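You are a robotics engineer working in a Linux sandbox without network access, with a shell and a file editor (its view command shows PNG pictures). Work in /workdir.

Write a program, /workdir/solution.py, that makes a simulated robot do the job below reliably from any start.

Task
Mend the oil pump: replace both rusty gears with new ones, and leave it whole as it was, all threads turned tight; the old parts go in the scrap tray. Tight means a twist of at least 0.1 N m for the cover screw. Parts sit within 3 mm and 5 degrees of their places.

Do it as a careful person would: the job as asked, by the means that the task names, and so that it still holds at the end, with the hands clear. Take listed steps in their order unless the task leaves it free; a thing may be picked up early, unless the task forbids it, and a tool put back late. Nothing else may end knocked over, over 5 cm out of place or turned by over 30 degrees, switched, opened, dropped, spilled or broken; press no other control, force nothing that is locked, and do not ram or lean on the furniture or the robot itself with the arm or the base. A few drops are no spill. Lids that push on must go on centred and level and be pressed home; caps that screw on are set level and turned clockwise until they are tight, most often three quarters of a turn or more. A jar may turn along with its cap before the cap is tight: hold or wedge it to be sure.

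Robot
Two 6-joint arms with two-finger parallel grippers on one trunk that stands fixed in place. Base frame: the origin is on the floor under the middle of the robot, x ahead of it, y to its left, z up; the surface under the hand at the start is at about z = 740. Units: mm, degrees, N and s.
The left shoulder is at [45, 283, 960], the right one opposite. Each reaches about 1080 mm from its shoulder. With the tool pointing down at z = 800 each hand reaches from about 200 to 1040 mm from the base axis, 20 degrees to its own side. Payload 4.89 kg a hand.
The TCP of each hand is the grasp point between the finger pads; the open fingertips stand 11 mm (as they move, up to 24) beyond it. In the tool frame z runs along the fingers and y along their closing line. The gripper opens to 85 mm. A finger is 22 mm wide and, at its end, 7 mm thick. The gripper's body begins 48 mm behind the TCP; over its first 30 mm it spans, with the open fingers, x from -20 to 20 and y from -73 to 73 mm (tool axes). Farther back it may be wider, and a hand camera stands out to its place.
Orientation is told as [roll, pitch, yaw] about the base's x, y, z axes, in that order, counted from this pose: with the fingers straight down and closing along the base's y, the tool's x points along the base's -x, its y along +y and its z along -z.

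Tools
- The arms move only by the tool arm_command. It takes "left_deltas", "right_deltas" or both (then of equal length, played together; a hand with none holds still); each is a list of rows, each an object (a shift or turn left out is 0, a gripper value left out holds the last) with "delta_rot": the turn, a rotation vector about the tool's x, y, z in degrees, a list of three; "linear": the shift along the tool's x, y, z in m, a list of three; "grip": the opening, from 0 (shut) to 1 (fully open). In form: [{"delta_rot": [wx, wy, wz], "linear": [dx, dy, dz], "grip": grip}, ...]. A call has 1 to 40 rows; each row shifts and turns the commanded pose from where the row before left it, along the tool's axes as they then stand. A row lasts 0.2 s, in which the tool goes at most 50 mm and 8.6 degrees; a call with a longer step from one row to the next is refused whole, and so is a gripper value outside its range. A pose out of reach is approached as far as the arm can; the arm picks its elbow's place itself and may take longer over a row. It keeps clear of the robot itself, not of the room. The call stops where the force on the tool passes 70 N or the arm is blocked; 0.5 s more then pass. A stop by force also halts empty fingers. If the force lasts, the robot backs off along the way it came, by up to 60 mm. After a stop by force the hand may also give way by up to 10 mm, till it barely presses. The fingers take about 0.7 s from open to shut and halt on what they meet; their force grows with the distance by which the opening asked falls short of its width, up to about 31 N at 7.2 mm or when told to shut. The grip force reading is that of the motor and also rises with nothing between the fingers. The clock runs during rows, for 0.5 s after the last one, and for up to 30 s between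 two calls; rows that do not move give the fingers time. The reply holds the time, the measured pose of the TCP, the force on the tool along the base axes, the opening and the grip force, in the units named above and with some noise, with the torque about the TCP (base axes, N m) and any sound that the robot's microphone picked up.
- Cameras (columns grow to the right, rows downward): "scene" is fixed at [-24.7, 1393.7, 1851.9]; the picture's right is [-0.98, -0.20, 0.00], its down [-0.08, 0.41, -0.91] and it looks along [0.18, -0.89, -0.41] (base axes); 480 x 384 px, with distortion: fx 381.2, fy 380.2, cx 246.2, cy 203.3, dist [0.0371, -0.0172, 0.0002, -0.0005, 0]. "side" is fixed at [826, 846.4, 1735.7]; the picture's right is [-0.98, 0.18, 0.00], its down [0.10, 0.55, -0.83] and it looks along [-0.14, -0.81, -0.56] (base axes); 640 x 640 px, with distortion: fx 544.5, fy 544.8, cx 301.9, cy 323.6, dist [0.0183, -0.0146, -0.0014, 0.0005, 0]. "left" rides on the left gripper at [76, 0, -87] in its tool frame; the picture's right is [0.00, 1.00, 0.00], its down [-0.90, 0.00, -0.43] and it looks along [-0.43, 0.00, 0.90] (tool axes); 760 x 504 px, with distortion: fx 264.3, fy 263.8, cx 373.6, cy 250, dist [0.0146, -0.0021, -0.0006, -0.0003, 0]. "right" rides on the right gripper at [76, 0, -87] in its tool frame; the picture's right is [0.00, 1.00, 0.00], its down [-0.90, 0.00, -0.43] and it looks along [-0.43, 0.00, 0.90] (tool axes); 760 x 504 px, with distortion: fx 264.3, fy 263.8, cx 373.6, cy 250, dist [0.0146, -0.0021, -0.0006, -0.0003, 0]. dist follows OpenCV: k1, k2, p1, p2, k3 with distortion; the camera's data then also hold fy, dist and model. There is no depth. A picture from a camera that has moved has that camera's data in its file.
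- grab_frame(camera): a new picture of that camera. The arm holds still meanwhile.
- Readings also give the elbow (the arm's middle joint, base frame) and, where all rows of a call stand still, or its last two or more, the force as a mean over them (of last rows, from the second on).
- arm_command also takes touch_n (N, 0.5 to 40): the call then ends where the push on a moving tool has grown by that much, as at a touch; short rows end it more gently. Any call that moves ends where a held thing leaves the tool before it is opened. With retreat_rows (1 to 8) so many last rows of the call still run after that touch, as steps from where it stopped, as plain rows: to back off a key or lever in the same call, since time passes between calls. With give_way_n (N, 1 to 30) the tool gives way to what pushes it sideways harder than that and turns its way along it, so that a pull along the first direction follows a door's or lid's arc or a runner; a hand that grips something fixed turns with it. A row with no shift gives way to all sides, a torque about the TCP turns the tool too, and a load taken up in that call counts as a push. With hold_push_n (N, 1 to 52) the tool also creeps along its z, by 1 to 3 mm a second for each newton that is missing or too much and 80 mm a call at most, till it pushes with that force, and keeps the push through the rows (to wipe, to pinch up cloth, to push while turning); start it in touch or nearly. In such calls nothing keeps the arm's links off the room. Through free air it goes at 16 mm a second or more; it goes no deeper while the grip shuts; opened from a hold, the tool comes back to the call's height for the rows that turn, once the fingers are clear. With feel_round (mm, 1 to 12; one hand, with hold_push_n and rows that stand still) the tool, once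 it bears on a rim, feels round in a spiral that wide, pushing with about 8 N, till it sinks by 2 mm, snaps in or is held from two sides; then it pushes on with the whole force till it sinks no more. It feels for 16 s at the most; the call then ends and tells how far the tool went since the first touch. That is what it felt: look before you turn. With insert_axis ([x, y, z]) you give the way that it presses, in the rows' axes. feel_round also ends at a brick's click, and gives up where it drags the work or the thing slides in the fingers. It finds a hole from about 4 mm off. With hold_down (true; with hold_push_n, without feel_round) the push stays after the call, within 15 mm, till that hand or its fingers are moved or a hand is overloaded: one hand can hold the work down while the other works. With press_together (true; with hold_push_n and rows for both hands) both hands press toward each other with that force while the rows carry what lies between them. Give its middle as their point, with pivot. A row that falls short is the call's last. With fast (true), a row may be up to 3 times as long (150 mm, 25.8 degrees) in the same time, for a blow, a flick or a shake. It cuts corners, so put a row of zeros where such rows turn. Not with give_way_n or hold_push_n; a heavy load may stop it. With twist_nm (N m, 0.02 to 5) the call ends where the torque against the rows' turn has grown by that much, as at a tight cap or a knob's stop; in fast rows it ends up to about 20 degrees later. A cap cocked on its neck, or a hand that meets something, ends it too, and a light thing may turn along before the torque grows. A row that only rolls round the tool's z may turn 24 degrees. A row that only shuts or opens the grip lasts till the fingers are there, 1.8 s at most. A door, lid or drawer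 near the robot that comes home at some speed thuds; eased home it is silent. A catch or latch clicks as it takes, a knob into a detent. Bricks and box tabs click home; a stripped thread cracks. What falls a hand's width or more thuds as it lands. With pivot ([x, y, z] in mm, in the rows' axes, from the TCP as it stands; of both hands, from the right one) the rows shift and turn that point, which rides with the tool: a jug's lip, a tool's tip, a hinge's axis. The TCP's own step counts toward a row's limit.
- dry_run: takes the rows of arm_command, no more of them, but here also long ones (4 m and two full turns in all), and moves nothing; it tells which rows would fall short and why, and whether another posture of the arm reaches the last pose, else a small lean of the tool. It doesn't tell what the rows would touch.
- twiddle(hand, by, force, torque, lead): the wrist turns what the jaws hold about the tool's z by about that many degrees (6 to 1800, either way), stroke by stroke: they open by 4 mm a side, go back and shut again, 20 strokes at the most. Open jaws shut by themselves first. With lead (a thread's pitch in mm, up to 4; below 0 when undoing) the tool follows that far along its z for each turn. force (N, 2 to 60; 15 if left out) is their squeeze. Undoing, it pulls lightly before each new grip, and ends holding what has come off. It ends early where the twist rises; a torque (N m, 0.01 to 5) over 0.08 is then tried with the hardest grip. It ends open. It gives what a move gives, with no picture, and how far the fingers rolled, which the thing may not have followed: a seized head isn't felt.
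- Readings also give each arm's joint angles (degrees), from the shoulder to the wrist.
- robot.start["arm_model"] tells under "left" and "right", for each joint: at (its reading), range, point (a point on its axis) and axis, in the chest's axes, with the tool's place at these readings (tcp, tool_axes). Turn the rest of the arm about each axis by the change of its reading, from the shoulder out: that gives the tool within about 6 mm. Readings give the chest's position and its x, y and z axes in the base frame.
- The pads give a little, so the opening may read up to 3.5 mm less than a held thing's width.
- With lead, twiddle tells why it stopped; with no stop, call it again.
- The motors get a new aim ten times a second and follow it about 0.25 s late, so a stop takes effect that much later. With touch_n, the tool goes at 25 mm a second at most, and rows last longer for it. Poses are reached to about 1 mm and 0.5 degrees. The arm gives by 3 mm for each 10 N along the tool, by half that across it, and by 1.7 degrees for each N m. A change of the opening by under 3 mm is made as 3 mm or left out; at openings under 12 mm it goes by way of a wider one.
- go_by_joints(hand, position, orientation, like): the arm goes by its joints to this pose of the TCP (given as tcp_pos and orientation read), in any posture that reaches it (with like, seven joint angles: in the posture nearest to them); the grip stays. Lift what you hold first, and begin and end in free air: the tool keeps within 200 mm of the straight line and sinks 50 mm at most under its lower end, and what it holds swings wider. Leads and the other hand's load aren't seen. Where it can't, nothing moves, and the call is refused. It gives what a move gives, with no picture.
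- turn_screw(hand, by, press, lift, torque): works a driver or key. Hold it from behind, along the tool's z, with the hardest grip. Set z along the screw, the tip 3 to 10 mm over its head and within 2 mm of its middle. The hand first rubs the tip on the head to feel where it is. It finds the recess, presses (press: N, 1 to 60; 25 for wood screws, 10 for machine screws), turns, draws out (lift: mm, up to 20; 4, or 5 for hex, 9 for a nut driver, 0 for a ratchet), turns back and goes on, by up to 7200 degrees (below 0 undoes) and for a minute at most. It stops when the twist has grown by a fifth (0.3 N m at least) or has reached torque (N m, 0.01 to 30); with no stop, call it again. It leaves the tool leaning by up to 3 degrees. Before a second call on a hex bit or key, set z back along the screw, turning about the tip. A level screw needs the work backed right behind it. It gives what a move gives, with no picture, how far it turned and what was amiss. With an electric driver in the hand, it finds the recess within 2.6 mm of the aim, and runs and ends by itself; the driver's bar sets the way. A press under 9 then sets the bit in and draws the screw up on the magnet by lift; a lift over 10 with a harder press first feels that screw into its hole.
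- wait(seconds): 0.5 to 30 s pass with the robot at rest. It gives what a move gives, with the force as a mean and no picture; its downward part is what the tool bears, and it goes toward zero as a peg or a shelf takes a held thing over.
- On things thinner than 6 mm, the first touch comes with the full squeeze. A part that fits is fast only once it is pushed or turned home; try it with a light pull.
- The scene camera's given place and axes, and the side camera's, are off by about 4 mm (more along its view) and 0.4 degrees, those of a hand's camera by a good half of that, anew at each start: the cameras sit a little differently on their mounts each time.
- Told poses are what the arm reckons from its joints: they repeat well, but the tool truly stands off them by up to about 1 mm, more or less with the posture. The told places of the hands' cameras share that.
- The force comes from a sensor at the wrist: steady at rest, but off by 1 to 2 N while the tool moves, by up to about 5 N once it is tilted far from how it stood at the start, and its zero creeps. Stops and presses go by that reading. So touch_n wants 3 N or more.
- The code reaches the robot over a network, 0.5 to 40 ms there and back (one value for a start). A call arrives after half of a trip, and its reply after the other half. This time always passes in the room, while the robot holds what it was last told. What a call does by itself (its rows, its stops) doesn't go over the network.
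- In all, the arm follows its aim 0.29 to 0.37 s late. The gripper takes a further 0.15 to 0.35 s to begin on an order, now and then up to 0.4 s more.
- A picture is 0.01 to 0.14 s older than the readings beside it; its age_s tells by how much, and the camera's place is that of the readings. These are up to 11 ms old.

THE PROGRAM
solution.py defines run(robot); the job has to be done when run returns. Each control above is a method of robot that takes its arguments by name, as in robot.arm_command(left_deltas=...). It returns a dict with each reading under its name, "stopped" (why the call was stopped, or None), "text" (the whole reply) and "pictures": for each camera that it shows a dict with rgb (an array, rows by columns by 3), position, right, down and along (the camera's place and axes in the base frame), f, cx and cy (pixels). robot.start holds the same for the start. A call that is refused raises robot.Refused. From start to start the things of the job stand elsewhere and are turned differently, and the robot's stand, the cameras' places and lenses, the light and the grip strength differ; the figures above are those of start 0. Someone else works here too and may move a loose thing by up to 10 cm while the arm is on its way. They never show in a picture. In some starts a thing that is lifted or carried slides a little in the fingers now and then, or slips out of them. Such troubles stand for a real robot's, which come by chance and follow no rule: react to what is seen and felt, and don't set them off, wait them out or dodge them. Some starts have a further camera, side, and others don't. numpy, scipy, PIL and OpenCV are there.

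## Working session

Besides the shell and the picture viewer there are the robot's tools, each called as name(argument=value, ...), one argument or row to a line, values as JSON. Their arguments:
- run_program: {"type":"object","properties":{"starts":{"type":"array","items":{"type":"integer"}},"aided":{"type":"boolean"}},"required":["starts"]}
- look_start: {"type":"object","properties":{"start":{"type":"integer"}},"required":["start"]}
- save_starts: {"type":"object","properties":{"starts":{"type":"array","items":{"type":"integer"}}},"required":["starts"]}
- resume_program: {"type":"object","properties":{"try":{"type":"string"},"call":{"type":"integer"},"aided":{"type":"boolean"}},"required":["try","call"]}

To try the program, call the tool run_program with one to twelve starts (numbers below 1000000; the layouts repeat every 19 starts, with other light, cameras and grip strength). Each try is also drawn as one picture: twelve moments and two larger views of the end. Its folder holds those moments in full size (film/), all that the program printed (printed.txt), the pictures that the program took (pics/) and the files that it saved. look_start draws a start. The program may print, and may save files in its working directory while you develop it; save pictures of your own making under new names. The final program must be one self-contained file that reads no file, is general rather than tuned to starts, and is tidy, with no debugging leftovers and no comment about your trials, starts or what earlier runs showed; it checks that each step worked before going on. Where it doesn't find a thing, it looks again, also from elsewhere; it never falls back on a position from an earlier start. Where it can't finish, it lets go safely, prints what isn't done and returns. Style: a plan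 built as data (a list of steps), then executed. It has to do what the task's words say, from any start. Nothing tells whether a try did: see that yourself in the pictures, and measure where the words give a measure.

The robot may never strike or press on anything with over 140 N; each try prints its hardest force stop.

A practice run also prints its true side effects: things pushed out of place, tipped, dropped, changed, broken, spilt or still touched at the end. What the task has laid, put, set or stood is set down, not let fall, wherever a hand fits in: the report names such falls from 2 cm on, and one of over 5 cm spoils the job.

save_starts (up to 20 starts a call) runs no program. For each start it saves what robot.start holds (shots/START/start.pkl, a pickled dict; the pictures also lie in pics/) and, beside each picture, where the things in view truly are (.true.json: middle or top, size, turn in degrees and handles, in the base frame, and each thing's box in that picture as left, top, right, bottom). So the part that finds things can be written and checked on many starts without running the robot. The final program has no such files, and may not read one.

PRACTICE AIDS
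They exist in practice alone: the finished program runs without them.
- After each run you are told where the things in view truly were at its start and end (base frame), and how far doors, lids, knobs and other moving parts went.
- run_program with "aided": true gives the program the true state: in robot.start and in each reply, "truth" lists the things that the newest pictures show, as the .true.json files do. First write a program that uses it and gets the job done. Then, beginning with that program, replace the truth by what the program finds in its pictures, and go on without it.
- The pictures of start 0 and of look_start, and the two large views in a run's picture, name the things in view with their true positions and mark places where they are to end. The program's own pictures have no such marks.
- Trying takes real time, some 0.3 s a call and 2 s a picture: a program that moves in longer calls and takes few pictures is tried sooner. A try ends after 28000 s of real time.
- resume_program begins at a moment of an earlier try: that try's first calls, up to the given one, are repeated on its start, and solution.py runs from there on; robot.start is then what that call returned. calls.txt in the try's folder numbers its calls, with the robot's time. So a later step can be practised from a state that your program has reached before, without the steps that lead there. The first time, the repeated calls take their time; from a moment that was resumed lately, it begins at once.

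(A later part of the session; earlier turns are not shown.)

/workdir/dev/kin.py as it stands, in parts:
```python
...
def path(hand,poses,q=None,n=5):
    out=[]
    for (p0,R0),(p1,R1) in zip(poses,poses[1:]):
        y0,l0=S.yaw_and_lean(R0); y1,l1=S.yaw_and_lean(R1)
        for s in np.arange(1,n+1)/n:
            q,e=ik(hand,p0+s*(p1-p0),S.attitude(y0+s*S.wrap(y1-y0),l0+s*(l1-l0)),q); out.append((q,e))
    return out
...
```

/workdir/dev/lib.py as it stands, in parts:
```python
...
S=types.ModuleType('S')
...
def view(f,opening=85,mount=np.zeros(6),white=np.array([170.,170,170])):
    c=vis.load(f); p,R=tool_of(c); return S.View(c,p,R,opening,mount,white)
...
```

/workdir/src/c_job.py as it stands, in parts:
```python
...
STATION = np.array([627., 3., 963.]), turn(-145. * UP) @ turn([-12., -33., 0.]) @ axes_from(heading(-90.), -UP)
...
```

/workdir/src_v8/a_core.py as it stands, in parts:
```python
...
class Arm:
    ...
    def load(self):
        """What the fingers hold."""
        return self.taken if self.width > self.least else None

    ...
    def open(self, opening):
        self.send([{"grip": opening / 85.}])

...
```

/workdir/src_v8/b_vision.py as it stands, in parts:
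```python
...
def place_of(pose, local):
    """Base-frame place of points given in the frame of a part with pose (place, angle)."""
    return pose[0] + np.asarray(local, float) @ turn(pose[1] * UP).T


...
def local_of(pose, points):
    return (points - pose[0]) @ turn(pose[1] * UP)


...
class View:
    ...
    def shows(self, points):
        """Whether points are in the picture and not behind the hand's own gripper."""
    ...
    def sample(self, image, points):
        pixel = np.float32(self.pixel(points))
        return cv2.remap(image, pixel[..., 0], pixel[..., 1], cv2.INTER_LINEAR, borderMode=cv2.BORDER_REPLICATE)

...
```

View /workdir/runs/058_start726/film.png

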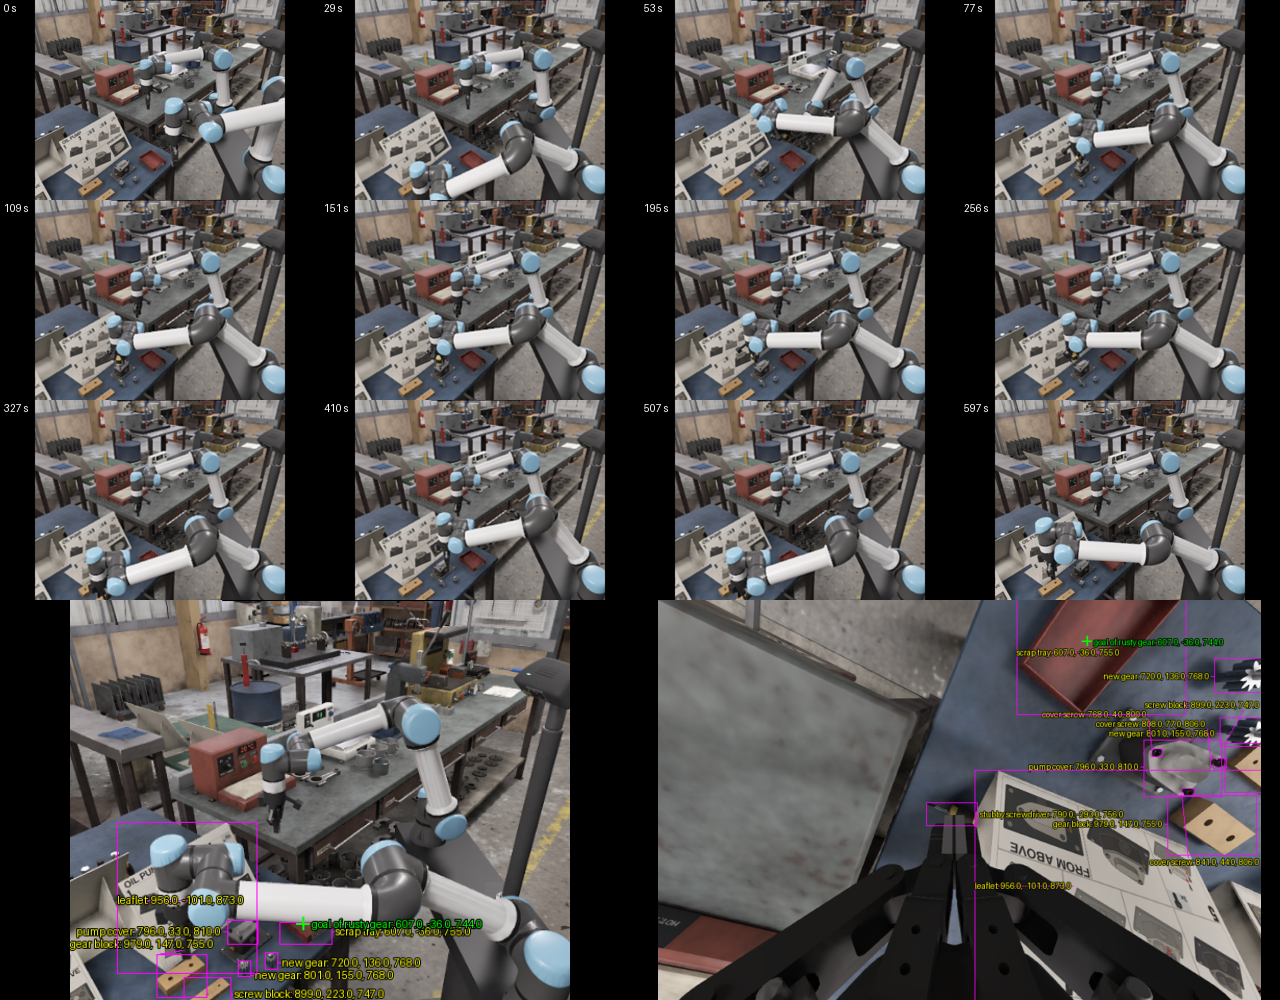

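```bash
cd /workdir; sed -n 85,118p runs/058_start726/calls.txt | cut -c1-200; cat src/b_vision.py
```

```text
85 256.4 s arm_command
86 264.0 s arm_command
87 266.8 s arm_command
88 274.5 s arm_command
89 277.3 s arm_command
90 284.9 s arm_command
91 287.8 s arm_command
92 291.6 s arm_command
93 294.9 s arm_command
94 298.9 s arm_command
95 300.0 s arm_command
96 300.0 s grab_frame
97 302.1 s arm_command
98 306.0 s arm_command
99 307.4 s arm_command
100 308.7 s arm_command
101 309.9 s arm_command
102 311.1 s arm_command
103 313.9 s arm_command
104 315.0 s arm_command
105 316.0 s arm_command
106 318.2 s arm_command
107 321.0 s arm_command
108 322.1 s arm_command
109 326.5 s arm_command
110 326.5 s grab_frame
111 330.4 s arm_command
112 330.4 s grab_frame
113 333.6 s arm_command
114 333.6 s grab_frame
115 337.7 s arm_command
116 337.7 s grab_frame
117 341.2 s arm_command
118 341.2 s grab_frame
# --------------------------------------------------------------------- parts
# Shapes are given in each part's own frame. The pump's x axis points at its single screw.

TABLE = 740.
PUMP_FACE, COVER_PLATE, COVER_RIDGE = 798., 8., 24.
FOOT_PATCH = np.array([[[x, y, 5.] for x in range(-52, 53, 2)] for y in range(-40, -33)])
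FOOT_COLOUR = np.array([.456, .463, .482])      # as a share of the cover's
SCREWS = np.array([[-40., -23., 0.], [-40., 23., 0.], [40., 0., 0.]])
SCREW_TOP = 810.
SEATED, FREE = 807.2, 812.9       # heights of the screwdriver's tip in a screw that is home, and in a free one
BORES = np.array([[-19.2, 0., 0.], [11.4, 0., 0.]])
GEAR_FACE, GEAR_TEETH, GEAR_RADIUS, GEAR_PITCH = 42., 21., 17.5, 36.
GEAR_AREA = 1000.                 # of a lying gear, seen from above
DRIVER_AXIS = 17.                 # its height as it lies; then places along it:
DRIVER_CAP, DRIVER_GRIP, DRIVER_SHAFT, DRIVER_TIP = -40., -26., 23., 48.
DRIVER_SAG, DRIVER_DROOP = 3.5, turn([0., 6., 0.])      # its handle tapers, so it lies tip down
TRAY_RIM, TRAY_FLOOR, TRAY_SIZE = 30., 4., (110., 150.)


def place_of(pose, local):
    """Base-frame place of points given in the frame of a part with pose (place, angle)."""
    return pose[0] + np.asarray(local, float) @ turn(pose[1] * UP).T


def frame(pose):
    return pose[0], turn(pose[1] * UP)


def local_of(pose, points):
    return (points - pose[0]) @ turn(pose[1] * UP)


def outline_of(polygon, step=1.):
    """Evenly spread points and outward normals of an anticlockwise polygon."""
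    closed = np.vstack([polygon, polygon[:1]])
    length = np.r_[0., np.cumsum(np.linalg.norm(np.diff(closed, axis=0), axis=1))]
    marks = np.arange(0., length[-1], step)
    points = np.column_stack([np.interp(marks, length, closed[:, i]) for i in (0, 1)] + [0. * marks])
    normals = np.cross(np.roll(points, -1, 0) - np.roll(points, 1, 0), UP)
    return points, normals / np.linalg.norm(normals, axis=1, keepdims=True)


def cover_shape():
    discs = [(-40., -23., 9.), (-40., 23., 9.), (40., 0., 9.), (11.4, 0., 26.5)]
    rim = [[x, y] + r * heading(a)[:2] for x, y, r in discs for a in range(0, 360, 6)]
    return cv2.convexHull(np.float32(rim))[:, 0].astype(float)


COVER_SHAPE = cover_shape()
COVER_OUTLINE = outline_of(COVER_SHAPE)


def depth_in(shape, x, y):
    """How far points lie inside a convex polygon; below zero outside."""
    edges = np.roll(shape, -1, 0) - shape
    edges /= np.linalg.norm(edges, axis=1, keepdims=True)
    return np.min([e[0] * (y - p[1]) - e[1] * (x - p[0]) for p, e in zip(shape, edges)], axis=0)


def mean_over(region):
    return region / region.sum()


# -------------------------------------------------------------------- vision

class View:
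    """A picture of the left hand's camera, with the camera's corrected place."""

    def __init__(self, picture, tool_place, tool_axes, opening, mount, white):
        self.picture, self.tool, self.opening = picture, (tool_place, tool_axes), opening
        self.correct(mount)
        self.balance(white)

    def correct(self, mount):
        told = np.column_stack([self.picture[k] for k in ("right", "down", "along")])
        self.place, self.axes = self.picture["position"] + told @ mount[:3], told @ turn(mount[3:])

    def balance(self, white):
        """Colour maps, with the cover's colour as white. Where the picture is burnt out, colours are lost."""
        self.rgb = cv2.GaussianBlur(np.float32(self.picture["rgb"]), (0, 0), .5)
        self.grey, shade = self.rgb.mean(2) / min(white.mean(), 255.), self.rgb.mean(2) / white.mean()
        self.steel = self.rgb[..., 0] / white[0]
        self.burnt = np.clip((self.rgb.min(2) - 205.) / 30., 0, 1) * (self.rgb.max(2) > 248.)
        share = self.rgb / np.float32(white)
        share = np.where(self.rgb > 248., share.max(2, keepdims=True), share)
        r, g, b = np.moveaxis(np.log(cv2.GaussianBlur(share, (0, 0), .7) + .04), 2, 0)
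        self.blue = np.clip((b - r - .05) / .1, 0, 1)
        self.red = np.clip((r - g - .22) / .1, 0, 1)
        self.yellow = np.clip((g - b - 1.2 * abs(r - g) - .08) / .12, 0, 1)
        self.rust = self.red * np.clip((g - b - .14) / .1, 0, 1) * np.clip((.6 - shade) / .1, 0, 1)
        self.neutral = (1 - self.blue) * np.clip((.2 - r + b) / .1, 0, 1)
        self.black = self.neutral * np.clip((.7 - shade) / .15, 0, 1)

    def pixel(self, points):
        camera = self.picture
        seen = (points - self.place) @ self.axes
        depth = np.maximum(seen[..., 2], 1.)
        x, y = seen[..., 0] / depth, seen[..., 1] / depth
        k1, k2, p1, p2, k3 = camera.get("dist", np.zeros(5))
        square = x * x + y * y
        near = np.minimum(square, 4.)
        gain = 1 + near * (k1 + near * (k2 + near * k3))
        return np.stack([camera["f"] * (x * gain + 2 * p1 * x * y + p2 * (near + 2 * x * x)) + camera["cx"],
                         camera.get("fy", camera["f"]) * (y * gain + 2 * p2 * x * y + p1 * (near + 2 * y * y))
                         + camera["cy"]], -1)

    def shows(self, points):
        """Whether points are in the picture and not behind the hand's own gripper."""
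        pixel = self.pixel(points)
        clear = np.all((pixel > 1) & (pixel < np.subtract(self.grey.shape[::-1], 2)), -1)
        eye, goal = (self.place - self.tool[0]) @ self.tool[1], (points - self.tool[0]) @ self.tool[1]
        for x in (12., 0., -12.):
            share = (eye[0] - x) / np.maximum(eye[0] - goal[..., 0], 1e-3)
            y, z = (eye[i] + share * (goal[..., i] - eye[i]) for i in (1, 2))
            beside = abs(y) - self.opening / 2
            finger = (z < 25.) & (beside > -1.5) & (beside < 16. + 1.1 * (25. - z))
            clear &= ~((share < 1.) & (finger | (z < -34.)))
        return clear

    def through(self, points, height):
        """Where the lines of sight to points pass a height."""
        return self.place + (points - self.place) * (height - self.place[2]) / (points[..., 2:] - self.place[2])

    def sample(self, image, points):
        pixel = np.float32(self.pixel(points))
        return cv2.remap(image, pixel[..., 0], pixel[..., 1], cv2.INTER_LINEAR, borderMode=cv2.BORDER_REPLICATE)

    def changes(self, before, points):
        """Where something has come in front of what an earlier picture from the same place showed."""
        change = np.log(self.sample(self.grey, points) + .3) - np.log(before.sample(before.grey, points) + .3)
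        change = ndimage.gaussian_filter(change - np.median(change), .7)
        return np.clip(abs(change) / .1 - 1., 0, 1) * (1 - self.sample(self.blue, points)) * before.shows(points)


def level_grid(centre, radius, step):
    """A square of points on the level plane through centre."""
    marks = step * np.arange(-int(radius / step), int(radius / step) + 1)
    x, y = np.meshgrid(marks, marks)
    return centre + np.stack([x, y, 0. * x], -1)


def correlate(image, kernel):
    return cv2.filter2D(np.float32(image), -1, np.float32(kernel), borderType=cv2.BORDER_CONSTANT)


def search(view, scorer, size, centre, radius, angles, step):
    """The best (score, pose) of a part near centre. scorer(sample) gives a function that
    scores every place of the grid, given the part's own coordinates round it."""
    grid = level_grid(centre, radius + size, step)
    shown = view.shows(grid)
    score_at = scorer(lambda image, lower=0.: view.sample(image, grid - lower * UP) * shown)
    around, best = level_grid(ORIGIN, size, step), (-np.inf, None)
    near = np.linalg.norm(grid - centre, axis=-1) <= radius
    for angle in angles:
        own = around @ turn(angle * UP)
        scores = np.where(near, score_at(own[..., 0], own[..., 1]), -np.inf)
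        index = np.unravel_index(scores.argmax(), scores.shape)
        if scores[index] > best[0]:
            best = (scores[index], (grid[index], angle))
    return best


def find(view, scorer, size, centre, radius):
    """A coarse search at all angles, then a fine one."""
    _, pose = search(view, scorer, size, centre, radius, np.arange(-180., 180., 8.), 2.)
    return search(view, scorer, size, pose[0], 5., pose[1] + np.arange(-7., 7.5), .6)


def find_pump(view, centre, radius):
    """The shut pump: a bright cover with three black screw heads, on darker ground."""
    def scorer(sample):
        grey, shown = sample(view.grey), sample(np.ones_like(view.grey))

        def score(x, y):
            depth = depth_in(COVER_SHAPE, x, y)
            to_screw = [np.hypot(x - s[0], y - s[1]) for s in SCREWS]
            plate = correlate(grey, mean_over((depth > 2.) & (np.min(to_screw, 0) > 7.)))
            heads = np.max([correlate(grey, mean_over(d < 4.)) for d in to_screw], 0)
            band = mean_over((depth < -2.) & (depth > -10.))
            whole = correlate(shown, band) > .9
            return whole * (plate - np.maximum(heads, .8 * correlate(grey, band))) / (plate + .3)
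        return score
    return find(view, scorer, 66., centre, radius)


def measure_white(view, pump):
    """The cover's colour; if that is burnt out, it is reckoned from the pump's grey foot."""
    cover, foot = (np.median(view.sample(view.rgb, place_of(pump, patch)), (0, 1))
                   for patch in (level_grid(ORIGIN, 14., 2.), FOOT_PATCH + (TABLE - pump[0][2]) * UP))
    return cover if cover.max() < 245. else np.maximum(cover, foot / FOOT_COLOUR)


def find_cover(view, centre, radius):
    """The cover as it lies on the bench."""
    def scorer(sample):
        bright = sample(np.clip((view.grey - .45) / .25, 0, 1) * view.neutral)
        bench, dark = sample(np.maximum(view.blue, .5 * view.burnt)), sample(view.black)

        def score(x, y):
            depth = depth_in(COVER_SHAPE, x, y)
            to_screw = np.min([np.hypot(x - s[0], y - s[1]) for s in SCREWS], 0)
            return (correlate(bright, mean_over((depth > 0.) & (to_screw > 9.)))
                    * correlate(bench, mean_over((depth < 0.) & (depth > -10.)))
                    * np.minimum(.4 + correlate(dark, mean_over(to_screw < 4.)), 1.))
        return score
    return find(view, scorer, 66., centre, radius)


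def find_driver(view, centre, radius):
    """The lying screwdriver: yellow cap, black handle, yellow collar. Its x axis points at the tip."""
    def scorer(sample):
        yellow, black = sample(view.yellow), sample(view.black)
        pale = np.maximum(yellow, .6 * sample(view.burnt))
        ground = sample(np.minimum(view.blue + view.red + view.burnt, 1), 5.5)

        def score(x, y):
            half = np.interp(x, [-51., -48., -43., -24., -9., 5.], [0., 11., 17., 17., 13., 13.], left=-1, right=-1)
            body, front = abs(y) < half, (x > 14.) & (x < DRIVER_TIP - 3.)
            cap, collar = mean_over(body & (x < -43.)), mean_over(body & (x > -9.))
            handle = mean_over(body & (x >= -43.) & (x <= -9.))
            around = mean_over(~body & (x > -58.) & (x < 12.) & (abs(y) < 24.))
            shaft = mean_over(front & (abs(abs(y) - 8.) < 3.)) - mean_over(front & (abs(y) < 2.5))
            marks = np.maximum([correlate(pale, (cap + 2 * collar) / 3) - .7 * correlate(yellow, handle + around),
                                correlate(black, handle - around), correlate(ground, shaft)], 0.)
            return np.cbrt(marks[0] * marks[1] * (.08 + .92 * marks[2]))
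        return score
    return find(view, scorer, 62., centre, radius)


def find_cap(view):
    """How far the screwdriver's cap stands aside, given a view from behind in the frame that it should have."""
    grid = level_grid(ORIGIN, 45., .5)[..., ::-1] + [DRIVER_CAP, 0., 0.]
    radius = np.linalg.norm(level_grid(ORIGIN, 20., .5), axis=-1)
    scores = correlate(view.sample(np.maximum(view.yellow, view.burnt), grid),
                       mean_over(radius < 16.) - mean_over((radius > 16.) & (radius < 20.)))
    return scores.max(), grid[np.unravel_index(scores.argmax(), scores.shape)][1]


def find_tray(view, centre, radius):
    def scorer(sample):
        red = sample(view.red)

        def score(x, y):
            depth = np.minimum(TRAY_SIZE[0] / 2 - abs(x), TRAY_SIZE[1] / 2 - abs(y))
            return correlate(red, mean_over((depth > 0.) & (depth < 20.)) - mean_over((depth < 0.) & (depth > -12.)))
        return score
    return find(view, scorer, 108., centre, radius)


def in_tray(view, tray, points):
    own = local_of(tray, view.through(points, TABLE + TRAY_RIM))
    return (abs(own[..., 0]) < TRAY_SIZE[0] / 2) & (abs(own[..., 1]) < TRAY_SIZE[1] / 2)


def find_tip(view, point, radius):
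    """The screwdriver's dark tip near point, seen against the bright cover."""
    def scorer(sample):
        grey = sample(view.grey)
        dark = np.clip((.85 - grey / np.percentile(grey, 70)) / .22, 0., 1.)

        def score(x, y):
            depth = np.minimum(2.7 - abs(y), (.85 - 1.25 * x - abs(y)) / 1.6)
            rim = (depth < 0.) & (depth > -2.) & (x > -5.)
            return correlate(dark, mean_over((depth > 0.) & (x > -5.)) - .5 * mean_over(rim & (abs(y) > 2.7))
                             - .5 * mean_over(rim & (abs(y) <= 2.7)))
        return score
    score, pose = search(view, scorer, 6., point, radius, [bearing(view.tool[1][:, 0])], .15)
    return score, pose[0]


def star_map(view, grid, step):
    """For each place of the grid, how much it looks like a ten-toothed wheel; the angle gives the teeth."""
    shown = view.shows(grid)
    image = view.sample(view.steel, grid)
    around = level_grid(ORIGIN, 19., step)
    radius, angle = np.hypot(around[..., 0], around[..., 1]), np.arctan2(around[..., 1], around[..., 0])
    ring = mean_over(np.clip(3.5 - abs(radius - 14.5), 0., 1.5))
    wave = correlate(image, ring * np.cos(10 * angle)) + 1j * correlate(image, ring * np.sin(10 * angle))
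    spread = correlate(image ** 2, ring) - correlate(image, ring) ** 2
    return wave * np.sqrt(2 / (np.maximum(spread, 0.) + .002)) * (correlate(shown, ring) > .8)


def find_gears(view, centre, radius, step=1.):
    """(score, pose) of the gears that stand with their faces at centre's height, the best first."""
    grid = level_grid(centre, radius + 20., step)
    wave = star_map(view, grid, step)
    scores = abs(wave) * (np.linalg.norm(grid - centre, axis=-1) <= radius)
    peaks = np.argwhere((scores == ndimage.maximum_filter(scores, int(30 / step))) & (scores > .3))
    found = [(scores[i, j], (grid[i, j], np.degrees(np.angle(wave[i, j])) / 10)) for i, j in peaks]
    return sorted(found, key=lambda gear: -gear[0])


def measure_gear(view, place):
    """(score, pose) of the gear that stands within a few mm of place."""
    return (find_gears(view, place, 3., .25) or [(0., None)])[0]


def seated_gear(view, face):
    """The pose of the gear that sits in the bore at face, or None."""
    score, pose = measure_gear(view, face)
    return pose if score > .45 and apart(pose[0], face) < 2. else None


def find_new_gear(view, centre, radius, pump):
    for _, (place, _) in find_gears(view, centre, radius):
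        if apart(place, pump[0]) > 50. and view.sample(view.red, level_grid(place, 8., 2.)).mean() < .3:
            return measure_gear(view, place)
    return 0., None


def find_lying_gear(view, centre, radius):
    """A new gear on its side: a cross with stripes along it. Its x axis points at the short stub."""
    def scorer(sample):
        steel, bench = sample(np.clip(1 - view.blue - view.red - view.yellow, 0, 1)), sample(view.blue)
        down, right = np.gradient(np.log(sample(view.grey) + .1))
        grain = steel * (right + 1j * down) ** 2

        def score(x, y):
            along = np.gradient(x, axis=1).mean() + 1j * np.gradient(x, axis=0).mean()
            teeth = mean_over((abs(x) < 10.5) & (abs(y) < 17.))
            ends = mean_over((abs(x) > 10.5) & (x > -31.5) & (x < 24.5) & (abs(y) < 6.))
            notches = mean_over((abs(x) > 13.) & (abs(x) < 26.) & (abs(y) > 8.) & (abs(y) < 18.))
            beyond = mean_over((abs(abs(x + 3.5) - 31.5) < 3.) & (abs(y) < 6.)
                               | (abs(x) < 10.5) & (abs(abs(y) - 22.) < 3.))
            stripes = (-correlate((grain * abs(along) ** 2 / along ** 2).real, teeth)
                       / (correlate(abs(grain), teeth) + 1e-3))
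            return (correlate(steel, .6 * teeth + .4 * ends) * correlate(bench, .5 * notches + .5 * beyond)
                    * np.clip(.4 + stripes, 0., 1.))
        return score
    return find(view, scorer, 40., centre, radius)


def find_fallen_gear(view, marked, centre, radius, pump, filled):
    """The largest marked patch outside the filled bores, as a gear that lies on the bench or on the pump.
    Its x axis lies along it."""
    def patch(centre, radius):
        grid = level_grid(centre, radius, 1.5)
        marks = marked(grid) * view.shows(grid)
        for face in filled:
            marks *= np.linalg.norm(view.through(grid, PUMP_FACE) - face, axis=-1) > GEAR_RADIUS + 2.
        size = correlate(marks, mean_over(np.linalg.norm(level_grid(ORIGIN, 18., 1.5), axis=-1) < 18.))
        middle = grid[np.unravel_index(size.argmax(), size.shape)]
        weight = mean_over(marks * (np.linalg.norm(grid - middle, axis=-1) < 36.) + 1e-9)
        middle = np.tensordot(weight, grid, 2)
        spread = np.sum(weight * ((grid - middle) @ [1., 1j, 0.]) ** 2)
        return size.max(), (middle, np.degrees(np.angle(spread)) / 2)

    score, gear = patch(centre, radius)
    above = view.through(gear[0], PUMP_FACE + GEAR_RADIUS)
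    return patch(above, 40.) if depth_in(COVER_SHAPE, *local_of(pump, above)[:2]) > -3. else (score, gear)


def free_ground(view, grid, step, size, angle):
    """For each place of the grid, whether a box of this size lies wholly on the bare blue bench."""
    own = level_grid(ORIGIN, np.hypot(*size) / 2, step) @ turn(angle * UP)
    box = (abs(own[..., 0]) <= size[0] / 2) & (abs(own[..., 1]) <= size[1] / 2)
    bare = [(view.sample(view.blue, grid + height * UP) > .3) & view.shows(grid + height * UP)
            for height in (0., GEAR_FACE / 2, GEAR_FACE)]
    return correlate(np.all(bare, 0), mean_over(box)) > .995


def fit_outline(view, outline, pose):
    """Pull a bright part's level outline on to the picture's edges; gives the pose and the share that fits."""
    place, angle = np.array(pose[0]), pose[1]
    for reach in (5., 2.5, 1.5, 1.):
        points, normals = place_of((place, angle), outline[0]), outline[1] @ turn(angle * UP).T
        marks = np.arange(-reach - .6, reach + .61, .1)
        across = points[:, None] + marks[:, None] * normals[:, None]
        fall = -ndimage.gaussian_filter1d(view.sample(view.grey, across), 3., axis=1, order=1)[:, 6:-6]
        found, strength = marks[6:-6][fall.argmax(1)], fall.max(1)
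        keep = view.shows(across[:, ::6]).all(1)
        if keep.sum() < 20:
            return pose, 0.
        weight = np.clip(strength / max(np.median(strength[keep]), 1e-4), 0., 1.) * keep
        arm = points - place
        system = np.column_stack([normals[:, :2], np.cross(arm, normals)[:, 2]])
        change = np.zeros(3)
        for scale in (reach, reach / 2, .4, .3, .3):
            trust = weight / (1 + ((found - system @ change) / scale) ** 2)
            change = np.linalg.lstsq(system * trust[:, None], found * trust, rcond=None)[0]
        place, angle = place + at(change, 0.), angle + np.degrees(change[2])
    return (place, angle), np.mean((abs(found - system @ change) < .5)[keep] & (weight[keep] > .25))


def dark_spot(view, point, radius, reach):
    """The middle of a round dark spot near point, on point's level plane, or None."""
    step = .25
    grid = level_grid(point, reach + radius + 4., step)
    grey = view.sample(view.grey, grid)
    around = np.linalg.norm(level_grid(ORIGIN, radius + 3., step), axis=-1)
    contrast = correlate(grey, mean_over((around > radius + .5) & (around < radius + 3.)) - mean_over(around < radius))
    contrast[np.linalg.norm(grid - point, axis=-1) > reach] = -1.
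    middle = grid[np.unravel_index(contrast.argmax(), contrast.shape)]
    for _ in range(3):
        distance = np.linalg.norm(grid - middle, axis=-1)
        dark, light = np.median(grey[distance < radius]), np.median(grey[abs(distance - radius - 2.) < 1.])
        if dark > .6 * light or not view.shows(grid[distance < radius + 2.]).all():
            return None
        weight = np.clip(.5 + 3. * ((dark + light) / 2 - grey) / (light - dark), 0., 1.) * (distance < radius + 2.)
        middle = np.tensordot(mean_over(weight), grid, 2)
    return middle


def calibrate(views, pump):
    """From pictures of the three screw heads, all round: the camera's error on its mount,
    the pump's pose and the scatter left, in pixels."""
    mount, height = np.zeros(6), SCREW_TOP - 2.5
    unknown = np.r_[mount, pump[0][:2], height, pump[1]]
    for reach in (7., 2.):
        heads = place_of((unknown[6:9], unknown[9]), SCREWS)
        spots = [(view, i, dark_spot(view, heads[i], 5.3, reach)) for view in views for i in range(3)]
        spots = [(view, i, view.pixel(spot)) for view, i, spot in spots if spot is not None]
        if len(spots) < 2 * len(views):
            return np.zeros(6), pump, np.inf

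        def misses(guess):
            for view in views:
                view.correct(guess[:6])
            heads = place_of((guess[6:9], guess[9]), SCREWS)
            return np.r_[np.ravel([view.pixel(heads[i]) - pixel for view, i, pixel in spots]) / .4,
                         guess[:6] / [2., 2., 4., .4, .4, .4], (guess[8] - height) / .5]
        unknown = least_squares(misses, unknown, loss="soft_l1", f_scale=1.5).x
        scatter = .4 * np.sqrt(np.mean(misses(unknown)[:-7] ** 2))
    return unknown[:6], (at(unknown[6:8], PUMP_FACE), unknown[9]), scatter
```

```bash
cd /workdir; cat dev/hook.py; ls dev; ls shots | head -80 | tr '\n' ' '
```

```text
# ---- development harness
import json as _json, pickle as _pickle, time as _time, base64 as _b64, traceback as _tb, sys as _sys
np.set_printoptions(precision=2, suppress=True, linewidth=200)
class _Spy:
    def __init__(s, robot):
        s._r, s.start, s.Refused, s.n, s.log, s.step = robot, robot.start, robot.Refused, _FIRST, open('log.jsonl', 'w'), ''
    def __getattr__(s, name):
        f = getattr(s._r, name)
        def call(**kw):
            s.n += 1
            r = f(**kw)
            fr = _sys._getframe(1); chain = []
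            while fr and fr.f_code.co_name not in ('do_step', '_do', 'run'):
                chain.append('%s:%d' % (fr.f_code.co_name, fr.f_lineno)); fr = fr.f_back
            d = {k: v for k, v in r.items() if k not in ('pictures', 'text', 'truth') and not k.startswith('chest')}
            d['truth'] = [(t['name'], t['centre'], t['yaw'], t['tilt']) for t in r.get('truth', []) if 'centre' in t and 'yaw' in t and any(w in t['name'] for w in ('gear', 'cover', 'driver', 'tray', 'block'))]
            d.update(n=s.n, call=name, step=s.step, where=chain[::-1], text=[l for l in r.get('text', '').split('\n') if not l.startswith(('left', 'right', 'chest', 't:'))])
            s.log.write(_json.dumps(d, default=lambda o: np.asarray(o).tolist()) + '\n'); s.log.flush()
            return r
        return call
def _state(job):
    d = {k: v for k, v in job.__dict__.items() if k not in ('robot', 'arms', 'left', 'right', 'view', 'bare_pump')}
    d = {k: (('Hold', v.__dict__) if isinstance(v, Hold) else v) for k, v in d.items()}
    d['_arms'] = [(a.taken, a.least) for a in (job.left, job.right)]
    return _b64.b64encode(_pickle.dumps(d)).decode()
_do = do_step
def do_step(job, what, *rest):
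    job.robot.step = what; n0 = job.robot.n
    open('states.txt', 'a').write('%d\t%s\t%s\n' % (n0, what, _state(job)))
    bad = _do(job, what, *rest)
    if bad: print('   at call %d t %.0f' % (job.robot.n, job.arms.reading['t'])); note('TROUBLE', what, str(bad))
    return bad
def note(*a):
    open('notes.txt', 'a').write('%d ' % _spy.n + ' '.join(('%.2f' % x if isinstance(x, float) else str(x)) for x in a) + '\n')
def _wrap(name):
    f = globals()[name]
    def g(*a, **k):
        r = f(*a, **k); note(name, *(r if isinstance(r, tuple) else (r,))); return r
    globals()[name] = g
for _n in _WATCH: _wrap(_n)
_feel = Stroker.feel
def _f(s):
    _feel(s); note('feel z', s.height, 'screw', s.screw[:2], 'tip', s.tip, 'F', s.arm.force, 'twist', s.arm.twist, 'w', s.arm.width, (s.job.arms.reading['stopped'] or '')[:30])
Stroker.feel = _f
_run, _init = run, Job.__init__
def _i(s, robot):
    _init(s, robot)
    if _STATE:
        for k, v in _pickle.loads(_b64.b64decode(_STATE)).items():
            if isinstance(v, tuple) and isinstance(v[0], str) and v[0] == 'Hold':
                h = Hold.__new__(Hold); h.__dict__.update(v[1]); v = h
            setattr(s, k, v)
        (s.left.taken, s.left.least), (s.right.taken, s.right.least) = s.__dict__.pop('_arms')
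Job.__init__ = _i
def run(robot):
    global _spy
    _spy = _Spy(robot); t0 = _time.time()
    names = [p[0] for p in PLAN]
    PLAN[:] = PLAN[:names.index(_TO) + 1 if _TO else None]
    def once(i):
        step = PLAN[i]
        def skip(job, *a): PLAN[i] = step
        return (step[0], skip)
    for i in range(names.index(_FROM) if _FROM else 0): PLAN[i] = once(i)
    try: _run(_spy)
    except Exception: _tb.print_exc(file=_sys.stdout)
    print('calls %d real %.0f s' % (_spy.n, _time.time() - t0))
base.py
build.py
calib_of.py
e1.py
e10.py
e11.py
e12.py
e13.py
e14.py
e15.py
e2.py
e3.py
e4.py
e5.py
e6.py
e7.py
e8.py
e9.py
ed.py
feel.py
gear.py
h.py
hook.py
kin.py
lib.py
log.py
mont.py
record.py
s1.py
show.py
t_change.py
t_change2.py
t_driver.py
t_drv2.py
t_expo.py
t_gear.py
t_land.py
t_light.py
t_lying.py
t_misc.py
t_rust.py
t_slide.py
t_tight.py
t_topple.py
views.py
vis.py
x1.py
x_drop.py
x_hand.py
x_home.py
x_ondrop.py
x_stuck.py
x_torque.py
0 1 10 11 12 13 14 15 16 17 18 2 3 300 301 302 303 304 305 306 307 308 309 310 311 312 313 314 315 316 317 318 319 320 321 322 323 324 325 326 327 328 329 330 331 332 333 334 335 336 337 338 339 340 341 342 343 344 345 346 347 348 349 350 351 352 353 354 355 356 357 358 359 360 361 362 363 364 365 366 
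```

```bash
cd /workdir; ls shots/0 shots/0/pics; python3 - <<'E'
import json,glob,numpy as np
for s in range(19):
    T={}
    for f in glob.glob(f'shots/{s}/pics/*.true.json')+glob.glob(f'shots/{s}/*.true.json'):
        d=json.load(open(f))
        d=d if isinstance(d,list) else d.get('things',d)
        for t in d:
            T.setdefault(t['name'],set()).add((tuple(t.get('centre',t.get('top',[0,0,0]))),t.get('yaw'),tuple(t.get('size',[]))))
    if s==0: print(T)
    p=list(T['pump cover'])[0][0] if 'pump cover' in T else None
    if p is None: print(s,'no cover'); continue
    c,sn=np.cos(np.radians(-135)),np.sin(np.radians(-135))
    L=lambda q:(round((q[0]-p[0])*c+(q[1]-p[1])*sn),round(-(q[0]-p[0])*sn+(q[1]-p[1])*c))
    print(s,p,{k:[L(x[0]) for x in v] for k,v in T.items() if k in('leaflet','scrap tray','stubby screwdriver','gear block','screw block')})
E
```

```text
shots/0:
pics
start.pkl

shots/0/pics:
000_left.json
000_left.png
000_left.true.json
000_right.json
000_right.png
000_right.true.json
000_scene.json
000_scene.png
000_scene.true.json
000_side.json
000_side.png
000_side.true.json
{'new gear': {((1073.0, 183.0, 768.0), 25.0, (36.0, 34.0, 56.0)), ((673.0, 69.0, 768.0), 162.0, (36.0, 34.0, 56.0))}, 'pump cover': {((796.0, 33.0, 810.0), -135.0, (98.0, 64.0, 24.0))}, 'cover screw': {((808.0, 77.0, 800.0), -135.0, (11.0, 11.0, 20.0)), ((768.0, 4.0, 800.0), -135.0, (11.0, 11.0, 20.0)), ((841.0, 45.0, 800.0), -135.0, (11.0, 11.0, 20.0))}, 'scrap tray': {((618.0, -88.0, 744.0), -163.0, (100.0, 140.0)), ((618.0, -88.0, 755.0), -163.0, (110.0, 150.0, 30.0))}, 'screw block': {((739.0, 163.0, 747.0), -142.0, (124.0, 40.0, 14.0))}, 'leaflet': {((943.0, -101.0, 873.0), -137.0, (420.0, 193.0, 265.0))}}
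0 (796.0, 33.0, 810.0) {'scrap tray': [(211, -40), (211, -40)], 'screw block': [(-52, -132)], 'leaflet': [(-9, 199)]}
1 (761.0, -3.0, 810.0) {'scrap tray': [(177, -7), (177, -7)], 'leaflet': [(43, 194)], 'stubby screwdriver': [(-202, -95)], 'screw block': [(-190, -35)]}
2 (761.0, -74.0, 810.0) {'scrap tray': [(153, -33), (153, -33)], 'leaflet': [(16, 198)], 'stubby screwdriver': [(-88, -109)]}
3 (725.0, -38.0, 810.0) {'scrap tray': [(185, -80), (185, -80)], 'stubby screwdriver': [(-156, -149)], 'leaflet': [(24, 198)], 'screw block': [(-221, -52)]}
4 (796.0, 33.0, 810.0) {'scrap tray': [(182, -85), (182, -85)], 'leaflet': [(-18, 208)], 'stubby screwdriver': [(-227, -128)]}
5 (725.0, -38.0, 810.0) {'scrap tray': [(198, -86), (198, -86)], 'stubby screwdriver': [(-197, -105)], 'leaflet': [(25, 194)], 'screw block': [(-204, -35)]}
6 (725.0, -38.0, 810.0) {'scrap tray': [(189, -56), (189, -56)], 'leaflet': [(-56, 203)], 'gear block': [(-160, 44)], 'stubby screwdriver': [(-209, -100)]}
7 (725.0, -38.0, 810.0) {'scrap tray': [(194, -38), (194, -38)], 'leaflet': [(35, 212)], 'stubby screwdriver': [(-171, -120)], 'screw block': [(-185, -36)]}
8 (796.0, 33.0, 810.0) {'scrap tray': [(205, -48), (205, -48)], 'stubby screwdriver': [(-168, -135)], 'leaflet': [(-37, 216)], 'screw block': [(-173, -45)]}
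9 (796.0, -38.0, 810.0) {'scrap tray': [(199, -63), (199, -63)], 'leaflet': [(37, 192)]}
10 (725.0, -38.0, 810.0) {'scrap tray': [(208, -42), (208, -42)], 'leaflet': [(13, 204)], 'stubby screwdriver': [(-223, -129)], 'screw block': [(-172, -33)]}
11 (761.0, -73.0, 810.0) {'scrap tray': [(216, -49), (216, -49)], 'leaflet': [(-13, 199)], 'stubby screwdriver': [(-249, -105)], 'screw block': [(-173, -28)]}
12 (725.0, -38.0, 810.0) {'scrap tray': [(155, -77), (155, -77)], 'leaflet': [(60, 203)], 'stubby screwdriver': [(-221, -127)]}
13 (796.0, -38.0, 810.0) {'scrap tray': [(136, -81), (136, -81)], 'leaflet': [(93, 211)]}
14 (796.0, 33.0, 810.0) {'scrap tray': [(151, -54), (151, -54)], 'stubby screwdriver': [(-54, -115)], 'screw block': [(-202, -56)]}
15 (796.0, 33.0, 810.0) {'scrap tray': [(203, -18), (203, -18)], 'stubby screwdriver': [(-204, -141)], 'screw block': [(-204, -40)], 'leaflet': [(-11, 193)]}
16 (796.0, 33.0, 810.0) {'scrap tray': [(156, 13), (156, 13)], 'leaflet': [(13, 215)], 'stubby screwdriver': [(-226, -117)]}
17 (867.0, 33.0, 810.0) {'scrap tray': [(167, -92), (167, -92)]}
18 (796.0, -38.0, 810.0) {'scrap tray': [(137, -100), (137, -100)], 'leaflet': [(79, 218)], 'stubby screwdriver': [(-233, -117)]}
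```

```bash
cd /workdir; ls runs/058_start726/film; cat runs/058_start726/pics/000_right.json; cat dev/x_drop.py dev/x_hand.py; cat dev/lib.py | head -60
```

```text
00_0s.png
01_29s.png
02_53s.png
03_77s.png
04_109s.png
05_151s.png
06_195s.png
07_256s.png
08_327s.png
09_410s.png
10_507s.png
11_597s.png
{"position": [541.6, -190.7, 1184.9], "right": [-0.0003, 1.0, 0.0002], "down": [0.9035, 0.0003, 0.4286], "along": [0.4286, 0.0003, -0.9035], "f": 264.3, "cx": 373.6, "cy": 250.0, "fy": 263.8, "dist": [0.0146, -0.0021, -0.0006, -0.0003, 0], "model": "radial", "age_s": 0.042}import os as _os, re as _re, zlib as _zl
_KINDS=[(COVER,'take the cover off',1),(COVER,'take the cover off',3),(NEW_GEAR,'fit new gear 1',0),(NEW_GEAR,'fit new gear 2',1),
        (OLD_GEAR,'scrap rusty gear 1',0),(COVER,'put the cover on',1),(NEW_GEAR,'fit new gear 1',3),(OLD_GEAR,'scrap rusty gear 2',2),
        (DRIVER,'undo screw 1',1),(COVER,'take the cover off',0),(NEW_GEAR,'fit new gear 2',0),(OLD_GEAR,'scrap rusty gear 1',3)]
_send, _done = Arm.send, []
def _kind(arm):
    m=_re.search(r'start(\d+)',_os.getcwd())
    k=int(m.group(1)) if m else _zl.crc32(repr(arm.arms.robot.start['left_tcp_pos']).encode())
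    return _KINDS[k%len(_KINDS)]
def _s(self, rows, **o):
    name,step,row=_kind(self)
    if not _done and self.load==name and self.arms.robot.step==step and sum(np.linalg.norm(r.get('linear',[0])) for r in rows)>.09:
        _done.append(1); print('DROP',name,step,row)
        rows=[dict(r) for r in rows[:row+2]]; rows[row]['grip']=(self.width+20)/85.
        self.arms.reading=self.arms.robot.arm_command(**{self.hand+'_deltas':rows+[{},{}]})
        self.arms.reading=self.arms.robot.arm_command(**{self.hand+'_deltas':[{'grip':0.}]})
        self.taken=None
        raise Trouble('dropped')
    return _send(self, rows, **o)
Arm.send=_s

def run(robot):
    global _spy
    _spy = robot = _Spy(robot)
    job = Job(robot); L, R = job.left, job.right
    R.taken, R.least = DRIVER, 3.
    job.pump, job.mount, job.white = (np.array([760.6466553509889, -2.225570578878198, 798.0]), -134.58367466946166), np.array([0.3125758982762526, 1.8791644937456522, -0.4841746481900982, -0.4091759727465845, -0.28655066332345225, -0.1264565523447063]), np.array([172.8603057861328, 172.2772674560547, 172.14584350585938])
    L.push(left_hand_at_handle('along', back=58.), None, opening=80., loaded=True)
    R.move(right_hand_at_shaft(70.))
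    hold_driver(job, 'along'); measure_tip(job); print(job.tip)
    free_left_hand(job); hold_driver(job, 'along'); measure_tip(job); print(job.tip)
import sys,glob,json,time,types,pickle
import numpy as np, cv2
sys.path.insert(0,'/workdir/dev')
import vis
np.set_printoptions(precision=2,suppress=True,linewidth=200)
S=types.ModuleType('S')
exec(''.join(open(f).read() for f in sorted(glob.glob('/workdir/src/[a-z]_*.py'))),S.__dict__)
CR=np.array([0,1,0.]); 
def tool_of(c):
    M=np.column_stack([c['right'],c['down'],c['along']])
    a=np.radians(25.5); Mt=np.array([[0,-np.cos(a),-np.sin(a)],[1,0,0],[0,-np.sin(a),np.cos(a)]])
    R=M@Mt.T; return c['position']-R@[75.7,0,-87.5],R
def view(f,opening=85,mount=np.zeros(6),white=np.array([170.,170,170])):
    c=vis.load(f); p,R=tool_of(c); return S.View(c,p,R,opening,mount,white)
import log as LOG
def state(run,step=None):
    import base64
    ls=[l.rstrip('\n').split('\t') for l in open(f'/workdir/runs/{run}/states.txt')]
    l=[x for x in ls if x[1]==step][0] if step else ls[-1]
    return pickle.loads(base64.b64decode(l[2]))
def rview(run,n,st=None):
    st=st or state(run); f,last,d=LOG.pics(run)[n]
    return S.View(vis.load(f),np.array(last['left_tcp_pos']),LOG.axes(last),last['left_width'],st['mount'],st['white'])
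```

```bash
cd /workdir; cat > /tmp/ortho.py <<'E'
import sys; sys.path.insert(0,'/workdir/dev')
from lib import *
tiles=[]
for s,p in [(4,(796,33)),(2,(761,-74)),(5,(725,-38)),(17,(867,33))]:
    pump=(np.array([*p,740.]),-135.)
    xs=np.arange(-500,600,2.);ys=np.arange(450,-350,-2.)
    X,Y=np.meshgrid(xs,ys); G=S.place_of(pump,np.stack([X,Y,0*X],-1))
    out=np.zeros(X.shape+(3,),np.uint8)
    for cam in ('left','right'):
        v=view(f'shots/{s}/pics/000_{cam}.png'); sh=v.shows(G)
        im=v.sample(np.float32(v.picture['rgb']),G); out[sh]=im[sh]
    for x in range(-400,600,100): cv2.line(out,((x+500)//2,0),((x+500)//2,400),(255,255,0) if x==0 else (90,90,90),1)
    for y in range(-300,450,100): cv2.line(out,(0,(450-y)//2),(550,(450-y)//2),(255,255,0) if y==0 else (90,90,90),1)
    cv2.circle(out,((280+500)//2,(450-120)//2),5,(0,255,0),-1)
    q=S.local_of(pump,S.STATION[0]); cv2.circle(out,(int(q[0]+500)//2,int(450-q[1])//2),5,(255,0,255),-1)
    tiles.append(out)
cv2.imwrite('/tmp/m.png',np.vstack([np.hstack(tiles[:2]),np.hstack(tiles[2:])])[...,::-1])
E
python3 /tmp/ortho.py
```

```text
(no output)
```

View /tmp/m.png

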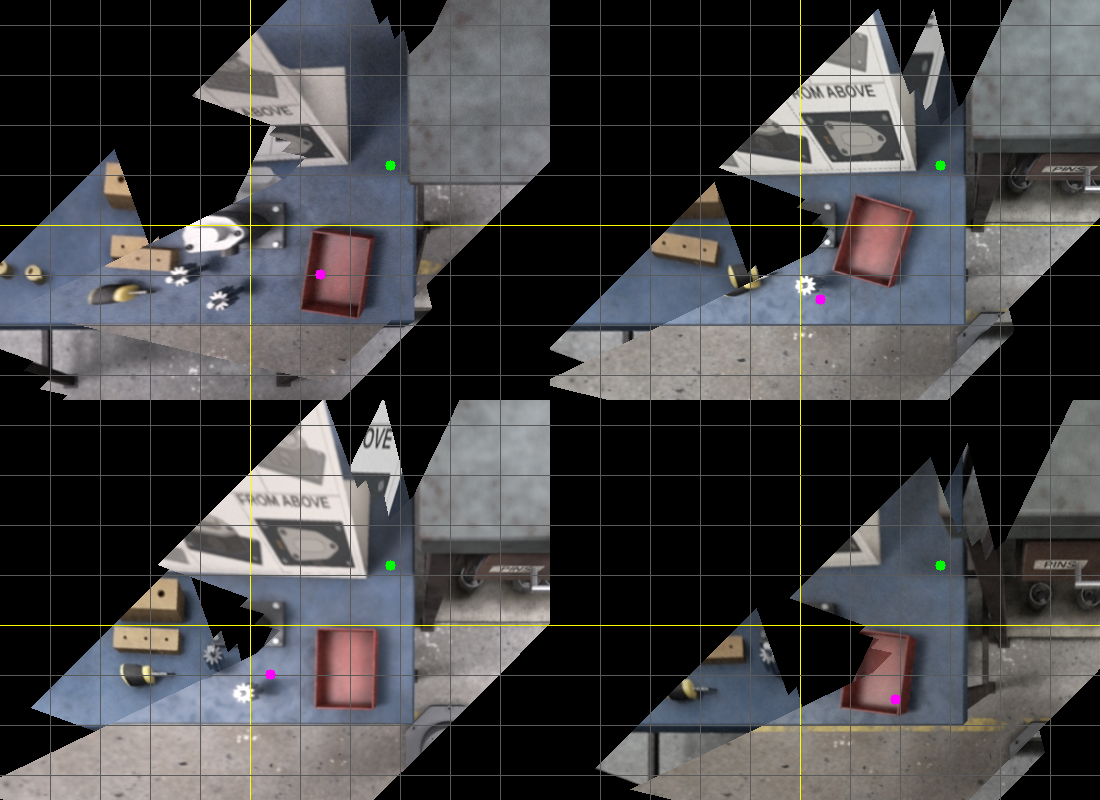

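```bash
cd /workdir; ls runs | grep -c start; for d in runs/0[2-5]*_start*; do grep -H -E "slipped out|lost between" $d/printed.txt 2>/dev/null; done | sed 's#runs/##; s#/printed.txt##' | sort | uniq | awk -F: '{print $1":"$2":"$3}' | tail -70
```

```text
200
022_start104:back off: the screwdriver slipped out of the right hand
022_start104:take up the screwdriver: the screwdriver slipped out of the left hand
024_start112:exp: a new gear slipped out of the left hand
025_start114:take up the screwdriver: the screwdriver slipped out of the left hand
025_start115:undo screw 1: the screwdriver slipped out of the left hand
025_start120:scrap rusty gear 2: a rusty gear slipped out of the left hand
025_start123:take up the screwdriver: the screwdriver slipped out of the left hand
028_start130:take up the screwdriver: the screwdriver slipped out of the left hand
029_start146:fit new gear 1: a new gear slipped out of the left hand
029_start149:put the cover on: the cover slipped out of the left hand
032_start201:scrap rusty gear 2: a rusty gear slipped out of the left hand
032_start211:put the screwdriver back: the screwdriver slipped out of the left hand
032_start211:scrap rusty gear 2: a rusty gear slipped out of the left hand
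038_start210:fit new gear 1: a new gear slipped out of the left hand
038_start210:fit new gear 2: a new gear slipped out of the left hand
038_start211:take up the screwdriver: the screwdriver slipped out of the left hand
038_start364:take the cover off: the cover slipped out of the left hand
042_start505:fit new gear 1: a new gear slipped out of the left hand
044_start521:fit new gear 1: a new gear slipped out of the left hand
045_start614:put the cover on: the cover slipped out of the left hand
045_start614:put the screwdriver back: the screwdriver slipped out of the left hand
047_start614:off: the cover slipped out of the left hand
048_start505:scrap rusty gear 2: a rusty gear slipped out of the left hand
048_start521:fit new gear 1: a new gear slipped out of the left hand
048_start614:scrap rusty gear 1: a rusty gear slipped out of the left hand
049_start505:a new gear: a new gear slipped out of the left hand
052_start708:fit new gear 1: a new gear slipped out of the left hand
053_start713:take the cover off: the cover slipped out of the left hand
053_start723:take up the screwdriver: the screwdriver slipped out of the left hand
054_start708:fit new gear 1: a new gear slipped out of the left hand
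055_start713:take the cover off: the cover slipped out of the left hand
058_start726:undo screw 3: the screwdriver slipped out of the right hand
058_start733:fit new gear 1: a new gear slipped out of the left hand
```

```bash
cd /workdir; python3 - <<'E'
import cv2,numpy as np
t=[]
for n in ('053','092','126'):
    im=cv2.imread(f'runs/058_start726/pics/{n}_left.png'); t.append(cv2.resize(im[130:400,270:480],None,fx=2.5,fy=2.5,interpolation=cv2.INTER_CUBIC))
cv2.imwrite('/tmp/m.png',np.hstack(t))
E
cat runs/058_start726/pics/126_left.json
```

```text
{"position": [741.9, 86.4, 972.6], "right": [0.7089, 0.7053, 0.0053], "down": [0.6347, -0.6414, 0.4311], "along": [0.3073, -0.3022, -0.9024], "f": 264.3, "cx": 373.6, "cy": 250.0, "fy": 263.8, "dist": [0.0146, -0.0021, -0.0006, -0.0003, 0], "model": "radial", "age_s": 0.051}
```

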